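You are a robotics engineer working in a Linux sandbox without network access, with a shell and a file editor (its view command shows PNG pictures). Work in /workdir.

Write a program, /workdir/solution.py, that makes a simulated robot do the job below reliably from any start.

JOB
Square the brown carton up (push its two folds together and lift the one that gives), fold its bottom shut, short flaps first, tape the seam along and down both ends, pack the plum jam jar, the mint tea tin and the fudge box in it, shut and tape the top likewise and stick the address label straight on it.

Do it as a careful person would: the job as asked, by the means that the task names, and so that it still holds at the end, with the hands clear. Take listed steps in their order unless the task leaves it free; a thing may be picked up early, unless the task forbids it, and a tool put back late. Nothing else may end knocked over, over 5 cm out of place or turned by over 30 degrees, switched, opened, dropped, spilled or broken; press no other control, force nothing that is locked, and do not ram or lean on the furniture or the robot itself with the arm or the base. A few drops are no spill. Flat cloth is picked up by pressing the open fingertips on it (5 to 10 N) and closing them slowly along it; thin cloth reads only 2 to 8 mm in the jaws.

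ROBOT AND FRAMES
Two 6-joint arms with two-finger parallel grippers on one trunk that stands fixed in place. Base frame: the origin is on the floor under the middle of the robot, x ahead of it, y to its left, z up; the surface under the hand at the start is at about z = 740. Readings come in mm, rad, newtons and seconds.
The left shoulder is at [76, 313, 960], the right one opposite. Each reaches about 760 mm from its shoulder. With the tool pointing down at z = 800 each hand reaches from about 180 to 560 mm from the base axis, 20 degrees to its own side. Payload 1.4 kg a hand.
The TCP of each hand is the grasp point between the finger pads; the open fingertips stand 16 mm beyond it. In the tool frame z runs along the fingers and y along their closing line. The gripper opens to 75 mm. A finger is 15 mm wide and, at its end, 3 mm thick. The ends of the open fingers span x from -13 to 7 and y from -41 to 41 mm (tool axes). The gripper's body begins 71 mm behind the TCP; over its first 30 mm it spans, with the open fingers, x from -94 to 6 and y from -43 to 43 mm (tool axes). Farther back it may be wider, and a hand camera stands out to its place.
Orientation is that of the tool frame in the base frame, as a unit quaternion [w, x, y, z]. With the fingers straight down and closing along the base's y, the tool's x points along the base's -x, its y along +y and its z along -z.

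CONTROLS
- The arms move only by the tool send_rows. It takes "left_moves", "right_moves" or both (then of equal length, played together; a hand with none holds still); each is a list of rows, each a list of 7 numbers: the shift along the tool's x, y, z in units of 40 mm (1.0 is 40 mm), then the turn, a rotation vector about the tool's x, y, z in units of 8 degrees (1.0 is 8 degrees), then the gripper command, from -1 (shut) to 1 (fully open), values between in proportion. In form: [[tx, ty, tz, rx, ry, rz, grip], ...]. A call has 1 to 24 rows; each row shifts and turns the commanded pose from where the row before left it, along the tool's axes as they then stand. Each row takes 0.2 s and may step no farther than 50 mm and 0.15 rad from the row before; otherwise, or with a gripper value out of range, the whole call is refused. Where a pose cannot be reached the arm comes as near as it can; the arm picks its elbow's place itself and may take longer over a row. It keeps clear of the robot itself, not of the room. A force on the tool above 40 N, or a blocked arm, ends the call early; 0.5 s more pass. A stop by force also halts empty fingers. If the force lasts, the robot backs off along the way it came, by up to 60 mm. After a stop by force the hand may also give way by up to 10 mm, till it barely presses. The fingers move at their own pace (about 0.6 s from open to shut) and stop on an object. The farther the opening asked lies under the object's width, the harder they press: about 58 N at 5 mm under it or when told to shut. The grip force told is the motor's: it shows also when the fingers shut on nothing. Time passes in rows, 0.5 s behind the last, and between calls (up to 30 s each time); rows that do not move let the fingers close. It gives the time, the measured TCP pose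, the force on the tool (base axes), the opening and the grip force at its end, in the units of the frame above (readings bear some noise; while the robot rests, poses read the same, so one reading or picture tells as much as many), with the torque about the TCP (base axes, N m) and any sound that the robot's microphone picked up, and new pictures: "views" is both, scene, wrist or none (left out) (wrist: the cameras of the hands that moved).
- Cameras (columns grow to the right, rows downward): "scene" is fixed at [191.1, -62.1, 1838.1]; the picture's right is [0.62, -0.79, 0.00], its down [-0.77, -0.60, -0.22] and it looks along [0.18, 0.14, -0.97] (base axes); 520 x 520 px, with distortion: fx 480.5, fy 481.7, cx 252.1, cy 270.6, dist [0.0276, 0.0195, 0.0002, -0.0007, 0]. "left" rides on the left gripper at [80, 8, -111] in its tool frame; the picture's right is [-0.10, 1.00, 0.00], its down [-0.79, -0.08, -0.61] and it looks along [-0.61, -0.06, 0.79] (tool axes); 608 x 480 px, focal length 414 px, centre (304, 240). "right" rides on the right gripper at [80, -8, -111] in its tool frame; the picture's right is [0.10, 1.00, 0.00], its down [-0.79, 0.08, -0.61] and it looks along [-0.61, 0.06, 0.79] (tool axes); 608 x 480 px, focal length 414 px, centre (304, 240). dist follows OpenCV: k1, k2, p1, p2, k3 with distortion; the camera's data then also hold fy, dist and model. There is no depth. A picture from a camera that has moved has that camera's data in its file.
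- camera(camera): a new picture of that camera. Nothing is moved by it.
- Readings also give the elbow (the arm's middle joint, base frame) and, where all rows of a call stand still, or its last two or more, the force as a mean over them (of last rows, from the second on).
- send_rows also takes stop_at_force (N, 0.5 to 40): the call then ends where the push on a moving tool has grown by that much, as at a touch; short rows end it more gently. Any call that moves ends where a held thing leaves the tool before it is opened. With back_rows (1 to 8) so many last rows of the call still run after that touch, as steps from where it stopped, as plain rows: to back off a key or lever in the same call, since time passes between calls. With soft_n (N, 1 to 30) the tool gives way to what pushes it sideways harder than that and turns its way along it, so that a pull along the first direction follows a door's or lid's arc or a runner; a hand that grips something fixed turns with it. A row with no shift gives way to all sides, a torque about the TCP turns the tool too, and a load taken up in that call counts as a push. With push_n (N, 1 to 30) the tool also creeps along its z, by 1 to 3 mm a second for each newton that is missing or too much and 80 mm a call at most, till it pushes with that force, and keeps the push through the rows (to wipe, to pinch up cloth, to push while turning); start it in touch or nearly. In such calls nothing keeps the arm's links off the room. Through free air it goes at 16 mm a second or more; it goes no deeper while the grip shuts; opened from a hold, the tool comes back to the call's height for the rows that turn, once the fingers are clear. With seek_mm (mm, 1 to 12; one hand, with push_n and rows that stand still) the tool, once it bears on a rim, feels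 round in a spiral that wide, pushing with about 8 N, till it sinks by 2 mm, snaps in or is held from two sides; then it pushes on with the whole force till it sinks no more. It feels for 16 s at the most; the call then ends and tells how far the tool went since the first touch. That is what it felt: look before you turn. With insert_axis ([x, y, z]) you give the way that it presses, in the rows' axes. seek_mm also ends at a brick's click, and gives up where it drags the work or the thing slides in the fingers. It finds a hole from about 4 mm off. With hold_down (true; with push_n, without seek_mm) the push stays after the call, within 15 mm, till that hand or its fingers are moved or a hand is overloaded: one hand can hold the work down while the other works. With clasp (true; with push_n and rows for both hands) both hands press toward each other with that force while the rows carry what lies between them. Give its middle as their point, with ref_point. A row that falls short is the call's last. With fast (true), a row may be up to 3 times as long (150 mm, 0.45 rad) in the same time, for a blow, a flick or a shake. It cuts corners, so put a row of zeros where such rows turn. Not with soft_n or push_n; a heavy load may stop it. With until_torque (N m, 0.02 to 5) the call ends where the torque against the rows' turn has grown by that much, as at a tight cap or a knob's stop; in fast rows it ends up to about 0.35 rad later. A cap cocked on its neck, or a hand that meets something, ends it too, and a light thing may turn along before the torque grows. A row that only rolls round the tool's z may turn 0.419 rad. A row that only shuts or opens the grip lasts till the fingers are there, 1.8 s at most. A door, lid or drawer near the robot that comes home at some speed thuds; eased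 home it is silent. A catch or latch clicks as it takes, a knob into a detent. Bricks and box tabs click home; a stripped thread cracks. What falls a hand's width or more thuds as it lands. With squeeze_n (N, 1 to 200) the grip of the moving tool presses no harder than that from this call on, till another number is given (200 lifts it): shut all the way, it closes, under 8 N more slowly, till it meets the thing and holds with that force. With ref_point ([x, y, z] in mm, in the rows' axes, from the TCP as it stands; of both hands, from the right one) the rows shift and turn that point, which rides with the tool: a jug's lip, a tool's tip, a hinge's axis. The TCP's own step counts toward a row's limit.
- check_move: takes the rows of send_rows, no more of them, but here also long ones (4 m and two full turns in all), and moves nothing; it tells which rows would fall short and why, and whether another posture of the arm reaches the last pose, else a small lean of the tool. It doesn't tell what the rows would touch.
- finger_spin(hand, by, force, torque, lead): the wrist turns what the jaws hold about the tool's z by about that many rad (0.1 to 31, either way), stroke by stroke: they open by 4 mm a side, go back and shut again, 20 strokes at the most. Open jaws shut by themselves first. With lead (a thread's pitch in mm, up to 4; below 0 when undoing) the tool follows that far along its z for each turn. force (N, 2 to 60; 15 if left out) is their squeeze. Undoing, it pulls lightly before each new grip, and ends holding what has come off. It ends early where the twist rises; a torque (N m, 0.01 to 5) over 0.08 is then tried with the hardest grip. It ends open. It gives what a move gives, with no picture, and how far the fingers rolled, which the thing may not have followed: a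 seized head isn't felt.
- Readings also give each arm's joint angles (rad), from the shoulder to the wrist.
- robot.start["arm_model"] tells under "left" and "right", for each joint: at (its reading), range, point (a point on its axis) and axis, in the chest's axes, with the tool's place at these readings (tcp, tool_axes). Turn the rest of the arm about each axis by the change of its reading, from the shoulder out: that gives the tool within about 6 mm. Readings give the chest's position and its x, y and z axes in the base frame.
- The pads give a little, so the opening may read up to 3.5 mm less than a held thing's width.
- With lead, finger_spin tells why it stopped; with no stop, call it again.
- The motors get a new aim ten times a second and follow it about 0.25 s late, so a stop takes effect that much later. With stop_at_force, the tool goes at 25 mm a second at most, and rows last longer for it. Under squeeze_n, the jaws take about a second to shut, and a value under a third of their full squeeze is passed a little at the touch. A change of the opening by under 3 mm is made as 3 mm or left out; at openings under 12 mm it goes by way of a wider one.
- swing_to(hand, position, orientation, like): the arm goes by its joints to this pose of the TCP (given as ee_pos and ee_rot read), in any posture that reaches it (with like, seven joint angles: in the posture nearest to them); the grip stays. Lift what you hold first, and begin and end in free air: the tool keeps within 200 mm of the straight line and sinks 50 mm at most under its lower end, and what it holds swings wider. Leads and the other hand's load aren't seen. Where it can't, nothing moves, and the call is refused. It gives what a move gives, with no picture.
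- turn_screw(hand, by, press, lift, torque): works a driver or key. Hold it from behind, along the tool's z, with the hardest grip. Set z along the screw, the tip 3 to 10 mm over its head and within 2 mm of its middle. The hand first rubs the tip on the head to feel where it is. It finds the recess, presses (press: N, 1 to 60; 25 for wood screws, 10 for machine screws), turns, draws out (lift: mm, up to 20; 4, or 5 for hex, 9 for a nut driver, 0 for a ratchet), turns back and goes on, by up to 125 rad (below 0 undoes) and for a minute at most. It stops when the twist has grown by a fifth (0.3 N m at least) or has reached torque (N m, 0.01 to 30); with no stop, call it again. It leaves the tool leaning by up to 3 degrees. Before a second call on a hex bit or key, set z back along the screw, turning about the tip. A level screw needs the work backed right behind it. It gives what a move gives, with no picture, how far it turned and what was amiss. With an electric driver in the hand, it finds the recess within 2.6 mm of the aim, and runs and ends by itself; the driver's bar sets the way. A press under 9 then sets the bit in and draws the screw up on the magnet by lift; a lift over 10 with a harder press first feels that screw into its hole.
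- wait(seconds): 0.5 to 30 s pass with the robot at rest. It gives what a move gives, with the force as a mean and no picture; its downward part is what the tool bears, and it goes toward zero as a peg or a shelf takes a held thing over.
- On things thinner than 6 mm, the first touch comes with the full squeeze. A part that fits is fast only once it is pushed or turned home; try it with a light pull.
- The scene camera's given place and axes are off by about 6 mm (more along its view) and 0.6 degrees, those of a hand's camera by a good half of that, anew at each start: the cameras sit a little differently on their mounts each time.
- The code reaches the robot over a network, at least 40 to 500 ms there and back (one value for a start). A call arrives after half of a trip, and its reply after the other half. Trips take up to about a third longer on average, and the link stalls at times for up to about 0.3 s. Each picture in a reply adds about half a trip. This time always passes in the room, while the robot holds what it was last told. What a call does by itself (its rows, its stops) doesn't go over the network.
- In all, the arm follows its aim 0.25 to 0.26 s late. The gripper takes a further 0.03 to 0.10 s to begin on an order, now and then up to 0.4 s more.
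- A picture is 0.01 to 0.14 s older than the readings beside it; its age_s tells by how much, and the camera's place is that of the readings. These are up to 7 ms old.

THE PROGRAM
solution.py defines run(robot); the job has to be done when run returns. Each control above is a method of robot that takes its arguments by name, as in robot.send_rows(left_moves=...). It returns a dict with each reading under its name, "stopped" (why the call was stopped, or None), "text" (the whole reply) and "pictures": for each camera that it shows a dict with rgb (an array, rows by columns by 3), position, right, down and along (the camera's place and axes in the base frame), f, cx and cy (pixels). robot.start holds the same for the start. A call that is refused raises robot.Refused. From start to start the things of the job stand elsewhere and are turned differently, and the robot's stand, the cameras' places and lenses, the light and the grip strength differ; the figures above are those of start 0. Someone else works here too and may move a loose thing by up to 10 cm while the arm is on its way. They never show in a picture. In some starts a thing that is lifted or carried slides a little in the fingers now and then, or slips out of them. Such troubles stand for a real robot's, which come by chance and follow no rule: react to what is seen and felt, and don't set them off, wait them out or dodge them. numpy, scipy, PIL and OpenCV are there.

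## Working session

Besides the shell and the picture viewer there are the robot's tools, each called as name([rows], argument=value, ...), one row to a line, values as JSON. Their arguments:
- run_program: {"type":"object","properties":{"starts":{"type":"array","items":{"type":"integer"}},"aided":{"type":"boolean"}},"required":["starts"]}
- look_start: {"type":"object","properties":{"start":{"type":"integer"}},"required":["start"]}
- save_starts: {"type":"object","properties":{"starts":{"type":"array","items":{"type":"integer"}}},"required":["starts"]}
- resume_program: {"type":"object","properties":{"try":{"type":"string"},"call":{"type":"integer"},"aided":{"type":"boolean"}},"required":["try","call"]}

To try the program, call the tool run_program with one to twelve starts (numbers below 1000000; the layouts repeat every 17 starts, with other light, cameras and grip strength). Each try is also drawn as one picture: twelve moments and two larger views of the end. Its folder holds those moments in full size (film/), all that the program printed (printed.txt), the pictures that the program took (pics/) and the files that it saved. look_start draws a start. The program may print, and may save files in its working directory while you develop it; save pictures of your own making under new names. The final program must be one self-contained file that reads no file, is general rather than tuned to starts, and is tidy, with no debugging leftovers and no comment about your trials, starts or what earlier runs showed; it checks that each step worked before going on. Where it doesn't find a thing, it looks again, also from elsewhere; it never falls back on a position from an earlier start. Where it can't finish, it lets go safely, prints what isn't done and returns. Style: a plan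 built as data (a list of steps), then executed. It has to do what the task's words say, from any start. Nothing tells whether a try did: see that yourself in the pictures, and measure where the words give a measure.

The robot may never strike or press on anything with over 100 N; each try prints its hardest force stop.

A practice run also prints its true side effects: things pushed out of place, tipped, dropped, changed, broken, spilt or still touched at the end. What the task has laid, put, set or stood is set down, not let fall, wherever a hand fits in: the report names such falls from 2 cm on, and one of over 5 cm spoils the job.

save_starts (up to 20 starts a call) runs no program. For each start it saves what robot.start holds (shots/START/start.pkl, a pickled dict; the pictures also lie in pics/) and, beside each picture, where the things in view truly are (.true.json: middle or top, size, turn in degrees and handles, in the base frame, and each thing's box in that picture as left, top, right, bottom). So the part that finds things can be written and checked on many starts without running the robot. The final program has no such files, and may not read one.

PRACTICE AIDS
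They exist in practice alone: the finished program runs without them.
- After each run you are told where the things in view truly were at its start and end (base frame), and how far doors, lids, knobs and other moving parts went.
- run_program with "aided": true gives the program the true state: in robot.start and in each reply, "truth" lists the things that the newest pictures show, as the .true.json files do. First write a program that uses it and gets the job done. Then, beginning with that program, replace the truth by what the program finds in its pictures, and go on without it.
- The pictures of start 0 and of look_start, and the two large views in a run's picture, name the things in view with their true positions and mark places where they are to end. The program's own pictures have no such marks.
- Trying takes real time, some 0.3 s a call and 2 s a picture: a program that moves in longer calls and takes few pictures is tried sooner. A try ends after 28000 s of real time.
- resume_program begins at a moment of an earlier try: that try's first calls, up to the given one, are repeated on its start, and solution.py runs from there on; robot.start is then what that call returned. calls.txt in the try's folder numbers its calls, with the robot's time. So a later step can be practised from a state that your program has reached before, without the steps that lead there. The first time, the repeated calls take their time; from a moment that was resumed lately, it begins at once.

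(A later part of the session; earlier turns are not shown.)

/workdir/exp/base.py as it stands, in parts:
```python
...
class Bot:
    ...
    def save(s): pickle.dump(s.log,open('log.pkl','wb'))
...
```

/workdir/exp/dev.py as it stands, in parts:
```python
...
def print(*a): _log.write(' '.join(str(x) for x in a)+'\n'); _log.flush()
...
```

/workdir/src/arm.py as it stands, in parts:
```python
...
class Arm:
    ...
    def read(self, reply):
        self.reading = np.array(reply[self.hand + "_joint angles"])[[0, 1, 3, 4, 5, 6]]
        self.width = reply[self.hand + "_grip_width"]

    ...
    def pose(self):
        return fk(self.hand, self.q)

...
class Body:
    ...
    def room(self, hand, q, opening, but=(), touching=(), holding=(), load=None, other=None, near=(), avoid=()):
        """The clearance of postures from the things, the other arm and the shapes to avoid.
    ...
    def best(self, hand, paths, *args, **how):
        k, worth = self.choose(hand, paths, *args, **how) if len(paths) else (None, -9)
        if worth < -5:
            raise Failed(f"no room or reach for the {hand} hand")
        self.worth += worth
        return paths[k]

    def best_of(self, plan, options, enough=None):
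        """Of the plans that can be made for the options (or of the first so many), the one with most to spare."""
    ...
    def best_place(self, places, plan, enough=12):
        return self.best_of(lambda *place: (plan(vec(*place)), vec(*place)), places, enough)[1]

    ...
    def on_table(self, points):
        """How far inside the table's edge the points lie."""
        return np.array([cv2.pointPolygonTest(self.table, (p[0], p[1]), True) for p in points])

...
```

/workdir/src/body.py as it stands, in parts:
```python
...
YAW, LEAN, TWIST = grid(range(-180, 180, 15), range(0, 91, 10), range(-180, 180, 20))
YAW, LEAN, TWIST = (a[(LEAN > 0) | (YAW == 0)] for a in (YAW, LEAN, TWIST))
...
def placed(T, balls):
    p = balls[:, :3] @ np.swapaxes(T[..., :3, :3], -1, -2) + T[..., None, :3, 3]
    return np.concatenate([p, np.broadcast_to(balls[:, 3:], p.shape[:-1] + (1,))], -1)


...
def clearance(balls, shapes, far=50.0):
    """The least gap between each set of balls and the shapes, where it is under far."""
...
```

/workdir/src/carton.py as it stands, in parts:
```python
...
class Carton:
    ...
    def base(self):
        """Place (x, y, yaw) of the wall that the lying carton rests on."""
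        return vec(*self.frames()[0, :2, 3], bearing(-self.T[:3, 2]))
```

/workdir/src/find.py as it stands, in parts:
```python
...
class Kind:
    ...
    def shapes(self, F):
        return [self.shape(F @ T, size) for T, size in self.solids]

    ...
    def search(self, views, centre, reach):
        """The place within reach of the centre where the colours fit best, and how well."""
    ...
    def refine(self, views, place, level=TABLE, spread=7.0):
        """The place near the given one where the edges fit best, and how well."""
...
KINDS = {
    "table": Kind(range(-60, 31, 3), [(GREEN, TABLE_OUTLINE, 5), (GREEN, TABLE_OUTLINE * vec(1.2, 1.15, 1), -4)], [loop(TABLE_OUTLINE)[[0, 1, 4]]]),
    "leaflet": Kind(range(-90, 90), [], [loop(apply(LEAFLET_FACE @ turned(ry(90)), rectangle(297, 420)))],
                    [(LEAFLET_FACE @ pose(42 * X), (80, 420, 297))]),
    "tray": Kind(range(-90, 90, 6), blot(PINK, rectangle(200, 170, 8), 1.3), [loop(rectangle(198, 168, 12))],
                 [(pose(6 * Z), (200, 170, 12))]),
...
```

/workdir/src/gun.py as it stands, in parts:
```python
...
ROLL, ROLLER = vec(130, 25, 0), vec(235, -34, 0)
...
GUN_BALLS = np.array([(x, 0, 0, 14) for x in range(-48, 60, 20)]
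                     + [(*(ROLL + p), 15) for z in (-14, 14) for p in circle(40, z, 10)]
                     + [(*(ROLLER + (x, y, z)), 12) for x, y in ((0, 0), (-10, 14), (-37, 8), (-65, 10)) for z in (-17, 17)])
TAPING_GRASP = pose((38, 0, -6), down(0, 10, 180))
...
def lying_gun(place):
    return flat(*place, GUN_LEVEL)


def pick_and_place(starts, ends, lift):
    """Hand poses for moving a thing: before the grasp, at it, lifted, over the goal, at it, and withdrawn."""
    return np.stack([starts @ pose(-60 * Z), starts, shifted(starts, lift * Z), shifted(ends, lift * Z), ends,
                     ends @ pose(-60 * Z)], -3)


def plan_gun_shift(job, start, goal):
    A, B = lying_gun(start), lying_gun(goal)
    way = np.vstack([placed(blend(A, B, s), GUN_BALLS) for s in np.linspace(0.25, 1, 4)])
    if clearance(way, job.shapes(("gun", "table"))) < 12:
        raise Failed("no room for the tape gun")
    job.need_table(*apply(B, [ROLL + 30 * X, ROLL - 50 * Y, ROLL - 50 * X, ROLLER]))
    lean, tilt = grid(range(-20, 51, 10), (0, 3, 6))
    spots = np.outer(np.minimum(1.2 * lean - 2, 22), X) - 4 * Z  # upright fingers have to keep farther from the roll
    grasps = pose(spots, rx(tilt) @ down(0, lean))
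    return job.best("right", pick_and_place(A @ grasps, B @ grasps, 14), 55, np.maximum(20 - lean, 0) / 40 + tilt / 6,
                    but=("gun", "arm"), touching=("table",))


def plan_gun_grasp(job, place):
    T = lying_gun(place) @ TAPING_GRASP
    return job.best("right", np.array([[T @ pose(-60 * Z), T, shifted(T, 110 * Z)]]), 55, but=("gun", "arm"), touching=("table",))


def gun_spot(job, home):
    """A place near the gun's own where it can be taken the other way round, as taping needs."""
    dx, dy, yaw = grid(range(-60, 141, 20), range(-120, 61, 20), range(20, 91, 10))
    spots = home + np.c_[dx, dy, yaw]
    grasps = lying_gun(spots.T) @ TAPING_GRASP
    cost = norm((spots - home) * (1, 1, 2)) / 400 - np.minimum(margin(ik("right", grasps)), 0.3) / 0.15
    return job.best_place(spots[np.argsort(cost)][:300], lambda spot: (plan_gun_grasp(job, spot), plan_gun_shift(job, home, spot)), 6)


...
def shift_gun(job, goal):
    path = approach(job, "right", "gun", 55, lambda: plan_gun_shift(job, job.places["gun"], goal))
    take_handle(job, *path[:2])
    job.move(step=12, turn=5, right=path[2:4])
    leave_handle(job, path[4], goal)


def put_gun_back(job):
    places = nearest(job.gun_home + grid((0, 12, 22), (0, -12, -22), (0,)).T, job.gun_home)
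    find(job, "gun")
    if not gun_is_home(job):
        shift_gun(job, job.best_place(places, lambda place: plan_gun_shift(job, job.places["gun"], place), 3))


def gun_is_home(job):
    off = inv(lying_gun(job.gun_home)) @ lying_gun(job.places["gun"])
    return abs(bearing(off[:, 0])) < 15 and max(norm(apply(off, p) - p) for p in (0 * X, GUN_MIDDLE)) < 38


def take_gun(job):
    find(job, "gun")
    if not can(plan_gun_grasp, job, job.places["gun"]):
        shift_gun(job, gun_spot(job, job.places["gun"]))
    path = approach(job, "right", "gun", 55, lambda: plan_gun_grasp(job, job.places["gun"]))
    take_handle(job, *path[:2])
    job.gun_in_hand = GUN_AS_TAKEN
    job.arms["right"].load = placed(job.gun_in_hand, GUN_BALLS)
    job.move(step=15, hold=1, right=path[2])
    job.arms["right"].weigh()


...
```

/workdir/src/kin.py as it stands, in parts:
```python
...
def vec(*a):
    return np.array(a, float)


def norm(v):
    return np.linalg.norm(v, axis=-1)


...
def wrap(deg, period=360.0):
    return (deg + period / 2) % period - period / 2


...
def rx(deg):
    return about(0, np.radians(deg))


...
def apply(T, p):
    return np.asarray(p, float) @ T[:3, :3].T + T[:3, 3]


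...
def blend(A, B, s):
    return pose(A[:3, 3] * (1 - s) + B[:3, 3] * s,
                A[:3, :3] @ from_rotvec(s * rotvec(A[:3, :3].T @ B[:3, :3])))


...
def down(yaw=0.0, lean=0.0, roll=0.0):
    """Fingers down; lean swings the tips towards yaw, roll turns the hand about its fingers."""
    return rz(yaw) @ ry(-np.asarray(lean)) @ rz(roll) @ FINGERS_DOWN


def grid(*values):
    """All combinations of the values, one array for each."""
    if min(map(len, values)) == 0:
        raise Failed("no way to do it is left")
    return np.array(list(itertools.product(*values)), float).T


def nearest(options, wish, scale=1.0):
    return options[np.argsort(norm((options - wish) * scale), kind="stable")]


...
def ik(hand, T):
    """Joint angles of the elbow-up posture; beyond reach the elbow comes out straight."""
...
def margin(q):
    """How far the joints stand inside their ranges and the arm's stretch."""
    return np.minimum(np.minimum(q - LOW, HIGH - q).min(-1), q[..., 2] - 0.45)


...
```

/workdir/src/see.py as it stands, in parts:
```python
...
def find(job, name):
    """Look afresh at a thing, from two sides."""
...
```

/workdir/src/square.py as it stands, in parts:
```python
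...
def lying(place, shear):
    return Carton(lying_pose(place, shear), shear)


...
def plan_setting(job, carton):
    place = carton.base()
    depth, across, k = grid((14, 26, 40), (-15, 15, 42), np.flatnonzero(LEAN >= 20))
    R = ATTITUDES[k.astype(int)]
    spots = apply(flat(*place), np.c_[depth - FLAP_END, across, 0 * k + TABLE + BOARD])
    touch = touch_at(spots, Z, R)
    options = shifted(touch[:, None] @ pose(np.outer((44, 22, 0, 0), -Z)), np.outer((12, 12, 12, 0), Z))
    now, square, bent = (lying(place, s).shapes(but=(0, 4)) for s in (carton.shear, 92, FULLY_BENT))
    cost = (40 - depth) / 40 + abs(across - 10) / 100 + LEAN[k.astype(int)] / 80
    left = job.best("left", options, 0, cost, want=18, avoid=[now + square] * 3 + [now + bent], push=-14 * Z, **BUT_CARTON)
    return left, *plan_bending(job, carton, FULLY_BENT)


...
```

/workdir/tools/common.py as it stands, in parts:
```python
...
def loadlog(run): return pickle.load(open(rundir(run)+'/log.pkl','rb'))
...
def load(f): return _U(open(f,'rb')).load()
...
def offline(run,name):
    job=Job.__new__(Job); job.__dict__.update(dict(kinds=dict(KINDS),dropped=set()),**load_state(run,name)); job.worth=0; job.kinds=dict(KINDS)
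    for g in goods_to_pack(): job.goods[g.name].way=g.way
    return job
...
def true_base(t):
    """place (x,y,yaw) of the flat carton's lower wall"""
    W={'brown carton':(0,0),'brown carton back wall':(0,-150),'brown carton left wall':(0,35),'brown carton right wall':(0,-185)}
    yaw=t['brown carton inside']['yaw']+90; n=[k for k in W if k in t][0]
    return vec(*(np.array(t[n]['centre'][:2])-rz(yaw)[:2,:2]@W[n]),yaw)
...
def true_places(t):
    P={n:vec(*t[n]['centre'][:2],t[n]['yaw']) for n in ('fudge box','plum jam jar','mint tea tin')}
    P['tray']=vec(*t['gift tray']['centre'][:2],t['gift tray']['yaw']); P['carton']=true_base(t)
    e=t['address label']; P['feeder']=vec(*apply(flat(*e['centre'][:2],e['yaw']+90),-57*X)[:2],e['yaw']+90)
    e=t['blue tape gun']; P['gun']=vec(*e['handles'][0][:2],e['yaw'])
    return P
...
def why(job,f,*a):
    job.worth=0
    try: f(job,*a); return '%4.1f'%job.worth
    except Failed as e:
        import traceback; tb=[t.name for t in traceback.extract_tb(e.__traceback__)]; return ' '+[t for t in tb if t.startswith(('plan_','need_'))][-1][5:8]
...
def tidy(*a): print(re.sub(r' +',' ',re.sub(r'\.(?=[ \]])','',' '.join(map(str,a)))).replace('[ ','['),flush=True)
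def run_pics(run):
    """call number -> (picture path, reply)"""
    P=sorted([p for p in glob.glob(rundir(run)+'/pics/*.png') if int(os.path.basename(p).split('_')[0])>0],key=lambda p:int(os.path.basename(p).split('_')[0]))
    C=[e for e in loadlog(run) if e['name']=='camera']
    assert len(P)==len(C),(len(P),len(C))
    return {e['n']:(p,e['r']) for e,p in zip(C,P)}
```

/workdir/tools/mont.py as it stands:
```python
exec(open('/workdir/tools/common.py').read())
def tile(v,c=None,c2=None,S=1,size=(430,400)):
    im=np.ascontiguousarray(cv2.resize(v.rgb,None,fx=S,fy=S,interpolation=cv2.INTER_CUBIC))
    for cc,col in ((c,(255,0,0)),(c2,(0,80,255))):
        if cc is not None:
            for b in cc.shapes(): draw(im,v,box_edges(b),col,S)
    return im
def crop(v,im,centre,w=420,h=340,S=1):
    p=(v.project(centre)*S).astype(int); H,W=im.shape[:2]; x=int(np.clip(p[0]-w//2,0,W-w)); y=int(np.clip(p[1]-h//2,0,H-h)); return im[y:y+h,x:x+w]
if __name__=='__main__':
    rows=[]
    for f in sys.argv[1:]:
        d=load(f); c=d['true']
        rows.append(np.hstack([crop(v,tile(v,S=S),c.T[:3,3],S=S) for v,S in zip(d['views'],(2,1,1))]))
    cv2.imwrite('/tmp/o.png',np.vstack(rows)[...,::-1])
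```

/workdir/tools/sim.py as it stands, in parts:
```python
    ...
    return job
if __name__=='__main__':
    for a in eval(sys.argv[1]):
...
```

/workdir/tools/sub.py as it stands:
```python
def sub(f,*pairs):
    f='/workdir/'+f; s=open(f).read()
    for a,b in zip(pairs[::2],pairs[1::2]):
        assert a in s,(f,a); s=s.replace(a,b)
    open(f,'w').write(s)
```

```bash
cd /workdir && cp -r src old/src_1130 && python3 - <<'E'
exec(open('tools/sub.py').read().split("if __name__")[0])
sub('src/square.py',
'''    depth, across, k = grid((14, 26, 40), (-15, 15, 42), np.flatnonzero(LEAN >= 20))''',
'''    run_up, depth, across, k = grid((44, 16), (14, 26, 40), (-15, 15, 42), np.flatnonzero(LEAN >= 20))''',
'''pose(np.outer((44, 22, 0, 0), -Z)), np.outer''','''pose(np.outer(run_up, (1, 0.5, 0, 0))[..., None] * -Z), np.outer''',
'''    cost = (40 - depth) / 40 + abs(across - 10) / 100 + LEAN''','''    cost = (44 - run_up) / 20 + (40 - depth) / 40 + abs(across - 10) / 100 + LEAN''')
sub('src/gun.py',
'''    way = np.vstack([placed(blend(A, B, s), GUN_BALLS) for s in np.linspace(0.25, 1, 4)])
    if clearance(way, job.shapes(("gun", "table"))) < 12:
''','''    room = clearance(np.array([placed(blend(A, B, s), GUN_BALLS) for s in np.linspace(0, 1, 6)]), job.shapes(("gun", "table")))
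    if room[1:].min() < min(room[0], 12) or room[-1] < 12:
''',
'''    grasps = pose(spots, rx(tilt) @ down(0, lean))
    return job.best("right", pick_and_place(A @ grasps, B @ grasps, 14), 55, np.maximum(20 - lean, 0) / 40 + tilt / 6,
                    but=("gun", "arm"), touching=("table",))
''','''    grasps, cost = np.r_[pose(spots, rx(tilt) @ down(0, lean)), [TAPING_GRASP]], np.r_[np.maximum(20 - lean, 0) / 40 + tilt / 6, 1.5]
    return job.best("right", pick_and_place(A @ grasps, B @ grasps, 14), 55, cost, but=("gun", "arm"), touching=("table",))
''',
'''def gun_spot(job, home):
    """A place near the gun's own where it can be taken the other way round, as taping needs."""
    dx, dy, yaw = grid(range(-60, 141, 20), range(-120, 61, 20), range(20, 91, 10))
    spots = home + np.c_[dx, dy, yaw]
    grasps = lying_gun(spots.T) @ TAPING_GRASP
    cost = norm((spots - home) * (1, 1, 2)) / 400 - np.minimum(margin(ik("right", grasps)), 0.3) / 0.15
    return job.best_place(spots[np.argsort(cost)][:300], lambda spot: (plan_gun_grasp(job, spot), plan_gun_shift(job, home, spot)), 6)
''','''def gun_spots(home):
    """Places near the gun's own where it may be taken the other way round, as taping needs."""
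    spots = home + grid(range(-60, 141, 20), range(-120, 61, 20), range(20, 91, 10)).T
    reach = margin(ik("right", lying_gun(spots.T) @ TAPING_GRASP))
    return spots[np.argsort(norm((spots - home) * (1, 1, 2)) / 400 - np.minimum(reach, 0.3) / 0.15)][:300]


def plan_gun_way(job, start, goals, purpose):
    """The places by which the gun gets to a goal that serves the purpose; it may have to be grasped anew on the way."""
    def plan(*way):
        for here, there in zip((start, *way), way):
            plan_gun_shift(job, here, there)
        purpose(job, way[-1])
        return way

    with contextlib.suppress(Failed):
        return job.best_of(plan, goals[:, None], 6)
    goal = job.best_place(goals, lambda goal: (purpose(job, goal), plan_gun_shift(job, goal, goal)), 3)
    stops = start + nearest(grid(range(-200, 201, 40), range(-200, 201, 40), range(-90, 91, 30)).T, wrap(goal - start, vec(9e3, 9e3, 360)) / 2)
    return job.best_of(plan, ((stop, goal) for stop in stops[:300]), 4)
''',
'''    places = nearest(job.gun_home + grid((0, 12, 22), (0, -12, -22), (0,)).T, job.gun_home)
    find(job, "gun")
    if not gun_is_home(job):
        shift_gun(job, job.best_place(places, lambda place: plan_gun_shift(job, job.places["gun"], place), 3))
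''','''    def near_home(job, place):
        job.worth -= norm(place - job.gun_home) / 30

    find(job, "gun")
    if not gun_is_home(job):
        homes = nearest(job.gun_home + grid((0, 12, 22, -12), (0, -12, -22, 12), (0,)).T, job.gun_home)
        for place in plan_gun_way(job, job.places["gun"], homes, near_home):
            shift_gun(job, place)
''',
'''        shift_gun(job, gun_spot(job, job.places["gun"]))
''','''        spots = gun_spots(job.places["gun"] if job.gun_home is None else job.gun_home)
        for place in plan_gun_way(job, job.places["gun"], spots, plan_gun_grasp):
            shift_gun(job, place)
''')
E
cat tools/sim.py; cat > /tmp/l.py <<'E'
exec(open('/workdir/tools/mont.py').read().split("if __name__")[0])
job=offline('98_167','5'); c=job.carton
for dy in (0,-40):
    tidy(dy,[why(job,plan_setting,lying(c.base()+(dx,dy,dyaw),47)) for dyaw in (0,-6) for dx in (-30,-20,-10,0,10,20,40)])
job=offline('98_159','29'); homes=nearest(job.gun_home + grid((0, 12, 22, -12), (0, -12, -22, 12), (0,)).T, job.gun_home)
t0=time.time(); print(plan_gun_way(job,vec(499,-441,103),homes,lambda j,p:0),time.time()-t0)
rng=np.random.default_rng(0); o=[]
for n in range(40):
    p=vec(rng.uniform(300,520),rng.uniform(-560,-300),rng.uniform(-90,180))
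    if clearance(placed(lying_gun(p),GUN_BALLS),job.shapes(('gun','table')))<0 or job.on_table(apply(lying_gun(p),[ROLL]))[0]<30: continue
    t0=time.time()
    try: w=plan_gun_way(job,p,homes,lambda j,p:0); o.append(len(w))
    except Failed: tidy('no',p.round(),round(time.time()-t0,1))
print(o)
E
python3 /tmp/l.py
```

```text
# planning-only run of the whole chain against a robot that goes where it is told:  tools/par tools/sim.py '[(layout,seed),..]'
exec(open('/workdir/tools/common.py').read())
import traceback
class Fake:
    class Refused(Exception): pass
DRIFT={'draw':((3,1,1),(6,5,4)),'lift':((5,1,0),(3,4,1)),'push':((0,5,-1),(2,1,1)),'set the':((2,3,-1),(5,8,3)),'stand':((9,-3,0),(6,2,1)),'far short':((4,-2,0),(4,2,1)),
       "bottom's second":((0,0,0),(3,22,2)),'turn':((0,0,0),(4,2,3)),'bring':((0,0,0),(4,4,2))}
def call(job,name,**a):
    job.moves+=name!='camera'; job.calls+=1
    for h,arm in job.arms.items():
        arm.reading=(np.delete(a['like'],2) if name=='swing_to' and a['hand']==h else ik(h,arm.aim)-arm.offset); arm.width=arm.width if arm.holds else arm.opening
    job.sounds+=['rip']; return dict(stopped=None,text='')
Body.call=call
_rows=Arm.rows
def rows(arm,aims,op):
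    q=ik(arm.hand,np.array(aims)); c=clearance(body(arm.hand,q,op[-1]),TRUNK).min(); m=margin(q-arm.offset).min()
    if c<2 or m<0.02:
        fr=[f.name for f in traceback.extract_stack() if f.name not in('rows','move','<dictcomp>','ease')][-1]; J.notes.append(f'{J.n}:{fr} tr{c:.0f} m{m:.2f}')
    return _rows(arm,aims,op)
Arm.rows=rows
def grasp(job,hand,a,b,what,*r,**k): job.grip(hand,0); job.arms[hand].holds=what; job.arms[hand].width=(a+b)/2; job.things.pop(what,None)
Body.grasp=grasp; Body.look=lambda job,c:None; Arm.learn=lambda *a:None
def feel_down(job,**p): job.move(**p); return p
Body.feel_down=feel_down
def locate(*a): return True
def see_near(*a): return True
def fit_held(views,T,F,*a): return F
_see_held=see_held
def see_held(job,hand,F,middle,yaws,edges,solid):
    n=0
    for yaw in yaws: n+=can(job.look_at,OTHER[hand],apply(F,middle),290,yaw,25)
    if not n: job.notes.append(f'{job.n}:no held view')
    job.park(OTHER[hand]); return inv(job.arms[hand].pose)@F
_loosen=loosen
def loosen(job):
    try: _loosen(job)
    except Failed as e:
        if 'rim' not in str(e): raise
    job.expect(lying(job.carton.base(),14))
def sim_see(job):
    if job.seen is job.carton and job.seen_at==job.moves: return
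    clear_hands(job); c=job.carton; m,s=next((v for k,v in DRIFT.items() if k in job.what),((0,0,0),(1.5,1.5,.7))); d=job.noise.normal(m,s)
    if abs(c.T[2,1])>.5: c=lying(c.base()+d,c.shear+job.noise.normal(0,1)*(c.shear>5))
    else: c=Carton(shifted(flat(*c.T[:2,3])@turned(rz(d[2]))@flat(*-c.T[:2,3])@c.T,d*(1,1,0)),c.shear-6*('stand' in job.what),c.flaps+np.r_[job.noise.normal(0,1.5,4),0,0,0,0])
    job.expect(c); middle=corners(c).mean(0)
    n=sum(can(job.look_at,h,middle,430,bearing(middle-arm_base(h))+15*SIDE[h],55) for h in HANDS if not job.arms[h].holds)
    if not n: job.notes.append(f'{job.n}:no view')
    job.seen,job.seen_at=job.carton,job.moves
look_names=('see_carton','see_tape'); see_carton=sim_see
def attempt(job,what,action):
    try: action(job)
    except Failed as e:
        tb=[t.name for t in traceback.extract_tb(e.__traceback__) if t.name not in('<lambda>','attempt','best','best_of','best_place')]
        note=f'{job.n}:!{">".join(tb[-2:])} {str(e)[:32]}'
        if note not in job.notes: job.notes.append(note)
        for h in HANDS: can(job.back_off,h)
        return str(e)
def simulate(s,seed,first=2,last=99,job=None):
    global J
    J=job=job or layout(s); job.robot=Fake; job.notes=[]; job.calls=0; job.noise=np.random.default_rng(seed+100*s); job.sounds=[]; t=time.time(); job.at={}
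    job.goods={g.name:g for g in goods_to_pack()}; job.taping_places={}; job.gun_in_hand=GUN_AS_TAKEN; job.gun_home=job.places['gun']; job.seen=job.carton; job.seen_at=-1
    for k,v in Job.__dict__.get('fresh',lambda j:{})(job).items(): setattr(job,k,v)
    def wrap_(n,st):
        def do(job):
            job.n,job.what=n,st.what; job.at[n]=job.carton; st.do(job)
        return st._replace(do=do,look=sim_see if st.look and st.look.__name__ in look_names else st.look)
    try: carry_out(job,[wrap_(n,st) for n,st in enumerate(PLAN)][first:last]); end='ok'
    except Failed as e: end=f'FAILED {job.n}'
    c=job.carton
    tidy(f'L{s}/{seed}',end,f'{time.time()-t:.0f}s',*(['at',c.base().round() if abs(c.T[2,1])>.5 else np.r_[c.T[:2,3],wrap(bearing(c.T[:,1])-90,180)].round()] if end!='ok' else []),'; '.join(dict.fromkeys(job.notes)))
    return job
if __name__=='__main__':
    for a in eval(sys.argv[1]):
        try: simulate(*(a if isinstance(a,tuple) else (a,0)))
        except Exception: print(a,traceback.format_exc()[-500:])
0 [' set', ' set', ' set', '-5.0', '-3.8', '-3.8', ' roo', ' set', ' set', ' set', '-5.6', '-4.3', '-3.9', ' roo']
-40 [' set', ' set', ' set', '-4.9', '-3.7', '-3.8', ' roo', ' set', ' set', ' set', '-5.2', '-4.1', '-3.9', ' roo']
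(array([ 299., -441.,   73.]), array([ 356.7, -381.7,  -10.1])) 0.670795202255249
no [489 -551 107] 0.4
no [505 -530 107] 0.4
no [490 -305 168] 0.6
[1, 1, 2, 2, 1, 1, 2, 1, 1, 1, 1, 1, 2, 2, 2, 2, 2, 1, 1, 2, 2, 1, 2, 1]
```

```bash
cd /workdir && cat > /tmp/l.py <<'E'
exec(open('/workdir/tools/mont.py').read().split("if __name__")[0])
from PIL import Image
R=[]
for s,run in ((11,'96_130'),(13,'96_132')):
    st=pickle.load(open(f'shots/{s}/start.pkl','rb')); job=offline(run,'1'); V=job.views
    t={x['name']:x for e in loadlog(run) for x in e['r'].get('truth',[])}; tp=true_places(t); tp['carton']=true_base(t)
    tidy(s,{k:v.round() for k,v in tp.items()},KINDS['table'].refine(V[:-1],KINDS['table'].search(V,(550,-150),400)[0])[0].round(),[(k,v['centre'],v['yaw']) for k,v in t.items() if 'leaf' in k or 'sheet' in k or 'card ' in k])
    R.append(np.hstack([st['pictures']['scene']['rgb'],cv2.resize(V[17].rgb,(658,520))]))
Image.fromarray(np.vstack(R)).save('/tmp/o.png')
E
python3 /tmp/l.py; sed -n 140,203p src/body.py
```

```text
11 {'fudge box': array([641., -111., 100]), 'plum jam jar': array([564., -176., 98]), 'mint tea tin': array([550., -72., 98]), 'tray': array([597., -117., 98]), 'carton': array([261., -185., -21]), 'feeder': array([52., -484., -52]), 'gun': array([-167., -517., -46])} [426 -414 -51] [('carton leaflet', [398.0, -612.0, 873.0], -143.0)]
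13 {'fudge box': array([505., -150., -47]), 'plum jam jar': array([533., -53., -49]), 'mint tea tin': array([601., -132., -49]), 'tray': array([539., -121., -49]), 'carton': array([246., -187., -41]), 'feeder': array([19., -520., -45]), 'gun': array([-172., -569., -52])} [312 -466 -48] [('carton leaflet', [424.0, -623.0, 873.0], -130.0)]


def clearance(balls, shapes, far=50.0):
    """The least gap between each set of balls and the shapes, where it is under far."""
    columns = np.ascontiguousarray(balls.reshape(-1, 4).T)
    lows, highs = columns[:3] - columns[3] - far, columns[:3] + columns[3] + far
    lowest, highest, gaps = lows.min(1), highs.max(1), np.full(columns.shape[1], far)
    for shape in shapes:
        low, high = shape.bounds()
        if np.all(lowest < high) and np.all(highest > low):
            near = np.flatnonzero(np.all((lows < high[:, None]) & (highs > low[:, None]), 0))
            gaps[near] = np.minimum(gaps[near], shape.distances(columns[:, near]))
    return gaps.reshape(balls.shape[:-1]).min(-1)


LATTICE = grid(np.linspace(-1, 1, 7), (-1, 1), np.linspace(-1, 1, 4)).T
CHEST = Mount(pose((50, 0, 834)), (224, 864, 66))
TRUNK = [CHEST, Box(pose((-35, 0, 1200)), (40, 40, 800)), *(Mount(pose((65, y, 935)), (110, 110, 150)) for y in (-300, 300))]
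TABLETOP = Box(pose((500, 0, TABLE - 100)), (3000, 3000, 200))


# ---------------------------------------------------------------- paths

def between(a, b, step=0.04):
    return np.linspace(a, b, int(np.abs(b - a).max() / step) + 2)


def find_path(start, goal, room, rng):
    """Joint waypoints from start to goal; room tells for postures how much clearance they have to spare."""
    ends = np.minimum(room(np.array([start, goal])), 0) - 1.5

    def free(a, b):
        q = between(a, b)
        allowed = [slack * np.clip(1.5 - np.abs(q - end).max(1) / 0.25, 0, 1) for end, slack in zip((start, goal), ends)]
        return np.all(room(q) >= np.minimum(*allowed))

    trees = [[(start, None)], [(goal, None)]]
    path = [start, goal] if free(start, goal) else None
    for n in range(2500):
        if path:
            break
        grown, far = trees[n % 2], trees[1 - n % 2]
        aim = start + (goal - start) * rng.random() + rng.normal(0, 0.25 + n / 1500, 6) - vec(0, 0.2, 0.1, 0, 0, 0)
        near = min(grown, key=lambda node: norm(node[0] - aim))
        aim = near[0] + (aim - near[0]) * min(1, rng.uniform(0.15, 0.9) / norm(aim - near[0]))
        aim = np.clip(aim, np.maximum(LOW, vec(-9, -9, 0.5, -9, -9, -9)) + 0.12, HIGH - 0.12)
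        if not free(near[0], aim):
            continue
        grown.append((aim, near))
        meet = min(far, key=lambda node: norm(node[0] - aim))
        if free(aim, meet[0]):
            halves = [[], []]
            for half, node in zip(halves, (grown[-1], meet)[::-1 if n % 2 else 1]):
                while node:
                    half.append(node[0])
                    node = node[1]
            path = halves[0][::-1] + halves[1]
    if not path:
        raise Blocked("no free way for the arm")
    short = [path[0]]
    while len(path) > 1:
        path = path[next((k for k in range(len(path) - 1, 1, -1) if free(path[0], path[k])), 1):]
        short.append(path[0])
    return short
```

View /tmp/o.png

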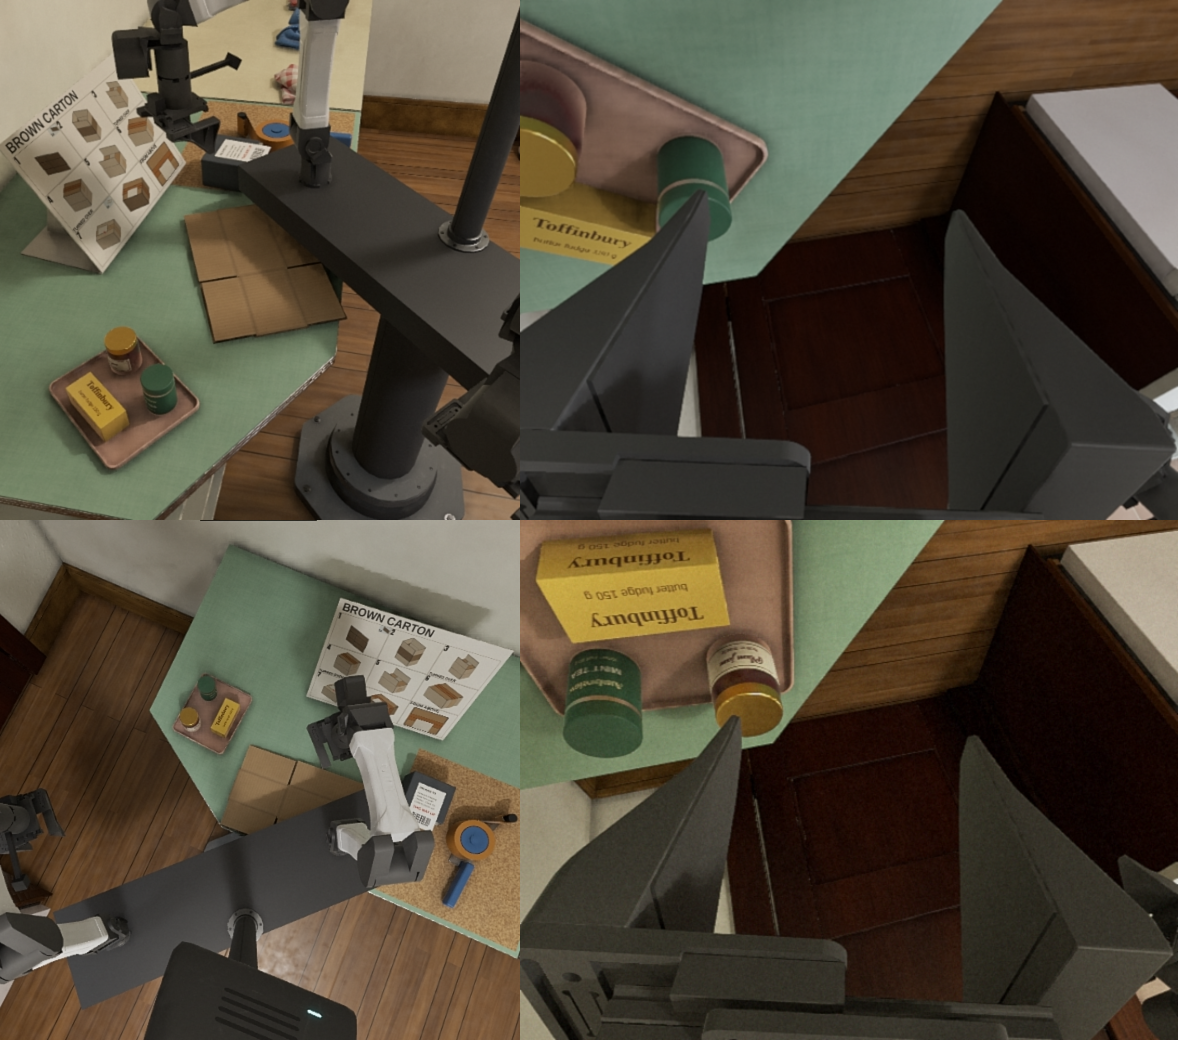

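```bash
cd /workdir && cat src/turn.py src/tape.py
```

```text
# ---------------------------------------------------------------- turning the carton

CLAMP_DIP = 0.19  # fingers that point down more steeply slide on a wall
CLAMP_OPENING, CLAMP_FORCE, CARTON_WEIGHT, SLIDING_FRICTION = 50.0, 7.0, 1.5, 0.3


def upright(place, shut_below=False):
    """The frame of a carton that stands at place (x, y, yaw), on its open flaps or on its shut end."""
    return flat(*place, TABLE + (HALF_DEPTH[0] + BOARD if shut_below else FLAP_END))


def corners(carton):
    return np.vstack([apply(b.T, grid((-1, 1), (-1, 1), (-1, 1)).T * b.half) for b in carton.shapes()])


def tumbling(carton, goal, lifts):
    """The carton on its way to the goal, its lowest corner that high over the table."""
    way = [Carton(blend(carton.T, goal, s), carton.shear, carton.flaps) for s in np.linspace(0, 1, len(lifts))]
    for c, lift in zip(way, lifts):
        c.T = shifted(c.T, (TABLE + lift - corners(c)[:, 2].min()) * Z)
    return way


def plan_standing_up(job, carton, place):
    return job.best_of(lambda turn: plan_swinging_up(job, carton, upright(place) @ turned(rz(turn))), zip((0, 180)))


def plan_swinging_up(job, carton, goal):
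    way = tumbling(carton, goal, (0, 5, 15, 20, 20, 15, 0))
    for c in way[1:]:
        job.need_room(c.shapes(), 10)
    job.need_table(*corners(way[-1]))
    along, slant, side, first, last = grid((-35, 0, 35), range(-80, 81, 10), (0, 180), (-8, -16, -24), (-8, 0, 8, 14))
    cost = abs(along) / 100 + abs(slant) / 120 + abs(first) / 40 + abs(last) / 20
    grasp = pinches(along, slant, side)
    bends = np.outer((1, 0.6, 0.2, 0, 0, 0, 0), first) + np.outer((0, 0, 0, 0, 0.3, 0.7, 1), last)
    poses = [c.frames()[6] @ turned(rx(-b)) @ grasp for c, b in zip(way, bends)]
    poses[0] = pose((way[0].frames()[6] @ grasp)[:, :3, 3], poses[0][:, :3, :3])
    paths = np.stack([poses[0] @ pose(-60 * Z), *poses, poses[-1] @ pose(-60 * Z)], 1)
    walls = [c.shapes(but=(6,)) for c in (way[0], *way, way[-1])]
    return job.best_of(lambda hand: (hand, job.best(hand, paths, 40, cost, also=walls, but=("arm", "carton"))), zip(HANDS))


def stand_up(job, place):
    """Pinch the upper long flap of the bottom and stand the carton on its other end."""
    hand, path = plan_standing_up(job, job.carton, place)
    job.park(OTHER[hand])
    job.travel(hand, path[0], 40)
    job.ease(**{hand: path[1]})
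    job.grasp(hand, 1, 7, "flap", path[0])
    job.move(step=14, turn=4, hold=1, **{hand: path[2:-1]})
    job.expect(Carton(upright(place), job.carton.shear))
    job.release(hand, 30, path[-1])


def plan_clamping(job, carton, goal, level, lift):
    """Both hands' ways as they clamp the long walls: one with open fingers turns the carton, the other is its pivot."""
    way = tumbling(carton, goal, lift * vec(0, 0.7, 1, 1, 1, 0.7, 0))
    for c in way[1:]:
        job.need_room(c.shapes(), 10)
    job.need_table(*(corners(way[-1]) * 0.7 + goal[:3, 3] * 0.3))
    stages, off = [way[0], *way, way[-1]], np.outer(np.r_[35, np.zeros(len(way)), 35], Z)
    shares, walls = np.r_[0, np.linspace(0, 1, len(way)), 1], [c.shapes() for c in stages]

    def faces(hand):
        out = -SIDE[hand] * np.sign(carton.T[1, 1]) * Y
        return np.array([c.T for c in stages]) @ pose(out * (SHORT / 2 + BOARD) + level * Z, axes_zx(out, X))

    def driving(hand):
        spin, *keys = grid(range(0, 360, 15), *[(-40, -26, -14, -7, 0, 7, 14, 26, 40)] * 3)
        tilts = np.array(keys).T @ [np.interp(shares, (0, 0.5, 1), k) for k in np.eye(3)]
        paths = faces(hand) @ touch_at(off, Z, rz(spin)[:, None] @ ry(tilts) @ FINGERS_DOWN)
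        cost = np.abs(tilts).max(1) / 90 + np.ptp(tilts, axis=1) / 120 + 30 * np.maximum(-paths[..., 2, 2].min(1) - CLAMP_DIP, 0)
        return job.best(hand, paths[cost < 4], CLAMP_OPENING, cost[cost < 4], also=walls, but=("arm", "carton"))

    def pivoting(hand):
        F = faces(hand)
        slant, dip, roll = grid(range(-48, 49, 6), (0, 5, 8, 11), range(-180, 180, 20))
        R = down(bearing(-F[:, :3, 2].mean(0)) + slant, 90 - dip, roll)
        paths = touch_at((F @ pose(off))[:, :3, 3], F[:, :3, 2], R[:, None])
        return job.best(hand, paths, 0, abs(slant) / 70 + dip / 60, also=walls, but=("arm", "carton"))

    def plan(driver):
        pivot = pivoting(OTHER[driver])
        return way[-1], driver, {driver: driving(driver), OTHER[driver]: pivot}

    return job.best_of(plan, zip(HANDS))


def clamp_and_carry(job, carton, driver, paths, drag):
    """Clamp the carton between the hands and lead it along the paths against a force of drag."""
    job.reach({h: P[0] for h, P in paths.items()}, {driver: CLAMP_OPENING, OTHER[driver]: 0})
    job.ease(**{h: blend(P[1], P[0], 0.15) for h, P in paths.items()})
    inward = {h: unit(carried(paths[OTHER[h]], TIP) - carried(paths[h], TIP)) for h in HANDS}
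    pressing = {h: loaded(h, P, CLAMP_FORCE * inward[h]) for h, P in paths.items()}
    leading = {h: loaded(h, P, CLAMP_FORCE * inward[h] + drag / 2) for h, P in paths.items()}
    job.move(step=6, hold=1, **{h: [paths[h][1], pressing[h][1]] for h in HANDS})
    job.move(step=12, turn=4, hold=1, **{h: [*leading[h][1:-1], shifted(pressing[h][-2], -4 * Z)] for h in HANDS})
    job.move(step=8, **{h: paths[h][-2:] for h in HANDS})
    job.expect(carton)


def plan_setting_down(job, carton, places):
    """From its end, the carton goes on to stand on its taped bottom."""
    options = [(flat(*place) @ turned(ry(180)), level) for place in places for level in (-34, -40)]
    return job.best_of(lambda goal, level: plan_clamping(job, carton, goal, level, 14), options, 3)


def turn_on_end(job, places):
    def plan(x, y, yaw, level):
        first = plan_clamping(job, job.carton, flat(x, y, yaw) @ turned(ry(90)), level, 14)
        plan_setting_down(job, first[0], places[:3])
        return first

    options = nearest(grid(range(440, 521, 20), range(-20, 61, 20), (-20, -10, 0), (-20, -34)).T, (480, 40, -10, -20))
    clamp_and_carry(job, *job.best_of(plan, options[:40], 3), CARTON_WEIGHT * Z)


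def turn_open_end_up(job, places):
    carton, driver, paths = plan_setting_down(job, job.carton, places)
    clamp_and_carry(job, Carton(carton.T @ turned(ry(180)), 90, np.roll(carton.flaps, 4)), driver, paths, CARTON_WEIGHT * Z)


def shift_carton(job, places, weight):
    """Slide the upright carton to the first of the places where it can be brought."""
    options = [(flat(*place), level) for place in places for level in (34, 20)]
    carton, driver, paths = job.best_of(lambda goal, level: plan_clamping(job, job.carton, goal, level, 0), options, 2)
    way = carton.T[:3, 3] - job.carton.T[:3, 3]
    clamp_and_carry(job, carton, driver, paths, SLIDING_FRICTION * weight * way / max(norm(way), 10))

# ---------------------------------------------------------------- taping

# The roller's way: along the seam, over it, the handle's slope, and the push along the seam and upward.
# It goes round the corners through the air, where under pressure the soft arm would throw it off;
# the strip breaks if more than 30 mm round a corner are left out.
UP_FIRST_END = np.array([(-151, -44, 78, 0, 0), (-136, -44, 78, 0, 0), (-128, -43, 78, 6.7, 0), (-128, -14, 78, 6.7, 0.7),
                         (-136, -10, 78, 0.3, 0.5)])
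ONTO_TOP = np.array([(-138, 15, 78, 0, 0.5), (-108, 15, 78, 0.7, 0.3), (-106, 11, 78, 1, 0), (-104, 11, 78, 1.2, -6.2),
                     (-64, 11, 78, 1, -6.2)])
ALONG_TOP = np.array([(5, 11, 60, 0.8, -6), (70, 12, 42, 0.8, -6)])
OFF_TOP = np.array([(86, 12, 34, 0.8, -5), (107, 12, 34, 0.6, -3), (108, 14, 34, 0.5, 0), (135, 16, 34, 0.5, 0),
                    (135, -11, 34, 0, -0.7), (122, -11, 34, 0, -0.7)])
DOWN_LAST_END = np.array([(122, -13, 34, -5.6, -1.2), (122, -46, 34, -5.6, -1.8)])
PRESSED_ROLLER = 10.0
CUT = np.array([(122, -49, 46, -5.6, -1.5), (122, -51, 60, -5.6, -1.5), (125, -51, 60, 0, -0.5), (145, -48, 60, 0, 0)])


def seam_of(carton):
    """The frame on the shut flaps whose x runs along the seam, the way the tape is drawn: towards the robot."""
    T = carton.T @ pose((HALF_DEPTH[0] + BOARD) * Z)
    return T if T[:2, 0] @ (T[:2, 3] - arm_base("right")[:2] * (1, 0.5)) < 0 else T @ turned(rz(180))


def gun_way(job, seam, keys):
    """The right hand's poses for a stretch of the roller's way, and the aims that give its push."""
    poses = gun_at(seam, *keys.T[:3]) @ inv(job.gun_in_hand)
    pushes = keys[:, 3:] @ seam[:3, (0, 2)].T
    return poses, loaded("right", poses, pushes, apply(job.gun_in_hand, ROLLER))


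def gun_bulk(job, seam, *stretches):
    poses = np.vstack(gun_way(job, seam, np.vstack(stretches)))
    return body("right", ik("right", poses), 22, placed(job.gun_in_hand, GUN_BALLS)).reshape(-1, 4)


def plan_hold_shut(job, carton):
    """The left hand's way down onto both long flaps, a fingertip on each."""
    seam = seam_of(carton)
    along, lean, tilt, side = grid(range(30, 81, 10), range(-40, 61, 10), (-8, 0, 8), (0, 180))
    R = seam[:3, :3] @ rx(tilt) @ ry(lean) @ rz(side) @ FINGERS_DOWN
    paths = shifted(touch_at(apply(seam, along[:, None] * X), Z, R)[:, None], np.outer((110, 62, 0), Z))
    cost = abs(tilt) / 16 + np.maximum(give("left", paths[:, 2], Z) - 4, 0) / 3 + along / 150
    return job.best("left", paths, 66, cost, want=25, other=gun_bulk(job, seam, UP_FIRST_END[:3:2], ONTO_TOP[::4]), but=("carton",),
                    push=np.outer((0, 0, 1), -3 * seam[:3, 0] - 13 * Z))


def plan_steadying(job, carton):
    """The left hand's way down onto the taped top, behind the gun."""
    seam = seam_of(carton)
    along, n = grid(range(-80, 21, 20), np.flatnonzero(LEAN <= 60))
    R = ATTITUDES[n.astype(int)]
    paths = shifted(touch_at(apply(seam, along[:, None] * X), Z, R)[:, None], np.outer((45, 0), Z))
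    cost = np.maximum(give("left", paths[:, 1], Z) - 5, 0) / 2 + along / 300 + 0.3
    return job.best("left", paths, 0, cost, want=25, also=[folded(carton, {0: 90, 2: 90}).shapes()] * 2, but=("carton",),
                    other=gun_bulk(job, seam, ALONG_TOP[1:], OFF_TOP[3:4], DOWN_LAST_END[1:], CUT[1:2]), push=np.outer((0, 1), 1.5 * seam[:3, 0] - 13 * Z))


def plan_gun_run(job, carton):
    poses, aims = gun_way(job, seam_of(carton), np.vstack([UP_FIRST_END, ONTO_TOP, ALONG_TOP, OFF_TOP, DOWN_LAST_END, CUT]))
    job.best("right", poses[None], 22, want=25, but=("arm", "carton", "gun"), load=placed(job.gun_in_hand, GUN_BALLS))
    job.best("right", aims[None], 22, but=("arm", *job.things), want=1e-3, load=NOTHING)


def plan_taping(job, carton):
    plan_gun_run(job, carton)
    return plan_hold_shut(job, carton), plan_steadying(job, carton)


def tape_seam(job):
    """Run the gun up one end, along the seam and down the other end, while the left hand holds the carton."""
    seam, job.strip_laid = seam_of(job.carton), False
    start = gun_way(job, seam, UP_FIRST_END)[0][0]
    job.travel("right", shifted(start, -30 * seam[:3, 0]))
    job.ease(right=shifted(start, -12 * seam[:3, 0]))
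    job.arms["right"].weigh()
    see_gun_in_hand(job)
    hold, steady = plan_taping(job, job.carton)

    def roll(keys, higher=0.0):
        job.sounds = []
        job.move(step=7, turn=4, hold=1, right=gun_way(job, shifted(seam, higher * Z), keys)[1])
        return job.sounds[:]

    def brace(T, push):
        job.move(step=6, left=loaded("left", T, push * seam[:3, 0] - 13 * Z))

    job.travel("left", hold[0], 72)
    job.ease(left=hold[1])
    job.move(step=7, hold=1, opening=30, ramp=True, left=loaded("left", hold[2], -12 * Z))
    job.ease(right=gun_way(job, seam, UP_FIRST_END)[0][0])
    held = job.arms["left"].pose
    brace(held, -3)
    sounds = [roll(UP_FIRST_END)]
    brace(held, 0)
    sounds.append(roll(ONTO_TOP))
    job.move(step=10, left=shifted(held, 50 * Z))
    job.expect(folded(job.carton, {0: 90, 2: 90}))
    job.park("left")
    sounds.append(roll(ALONG_TOP))
    higher = np.clip(apply(inv(seam) @ job.arms["right"].pose @ job.gun_in_hand, ROLLER)[2] - PRESSED_ROLLER, -8, 8)
    job.travel("left", steady[0], 0)
    job.move(step=8, left=steady[1])
    brace(steady[1], 1.5)
    sounds.append(roll(np.vstack([OFF_TOP, DOWN_LAST_END[:1]]), higher))
    sounds.append(roll(DOWN_LAST_END[1:], higher))
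    roll(CUT, higher)
    job.move(step=10, left=[loaded("left", steady[1], -3 * Z), steady[0]])
    if any("snap" in heard for heard in sounds) or not all("rip" in sounds[k] for k in (0, 2, 4)):
        raise Failed("the strip did not run in one piece")
    job.strip_laid = True
```

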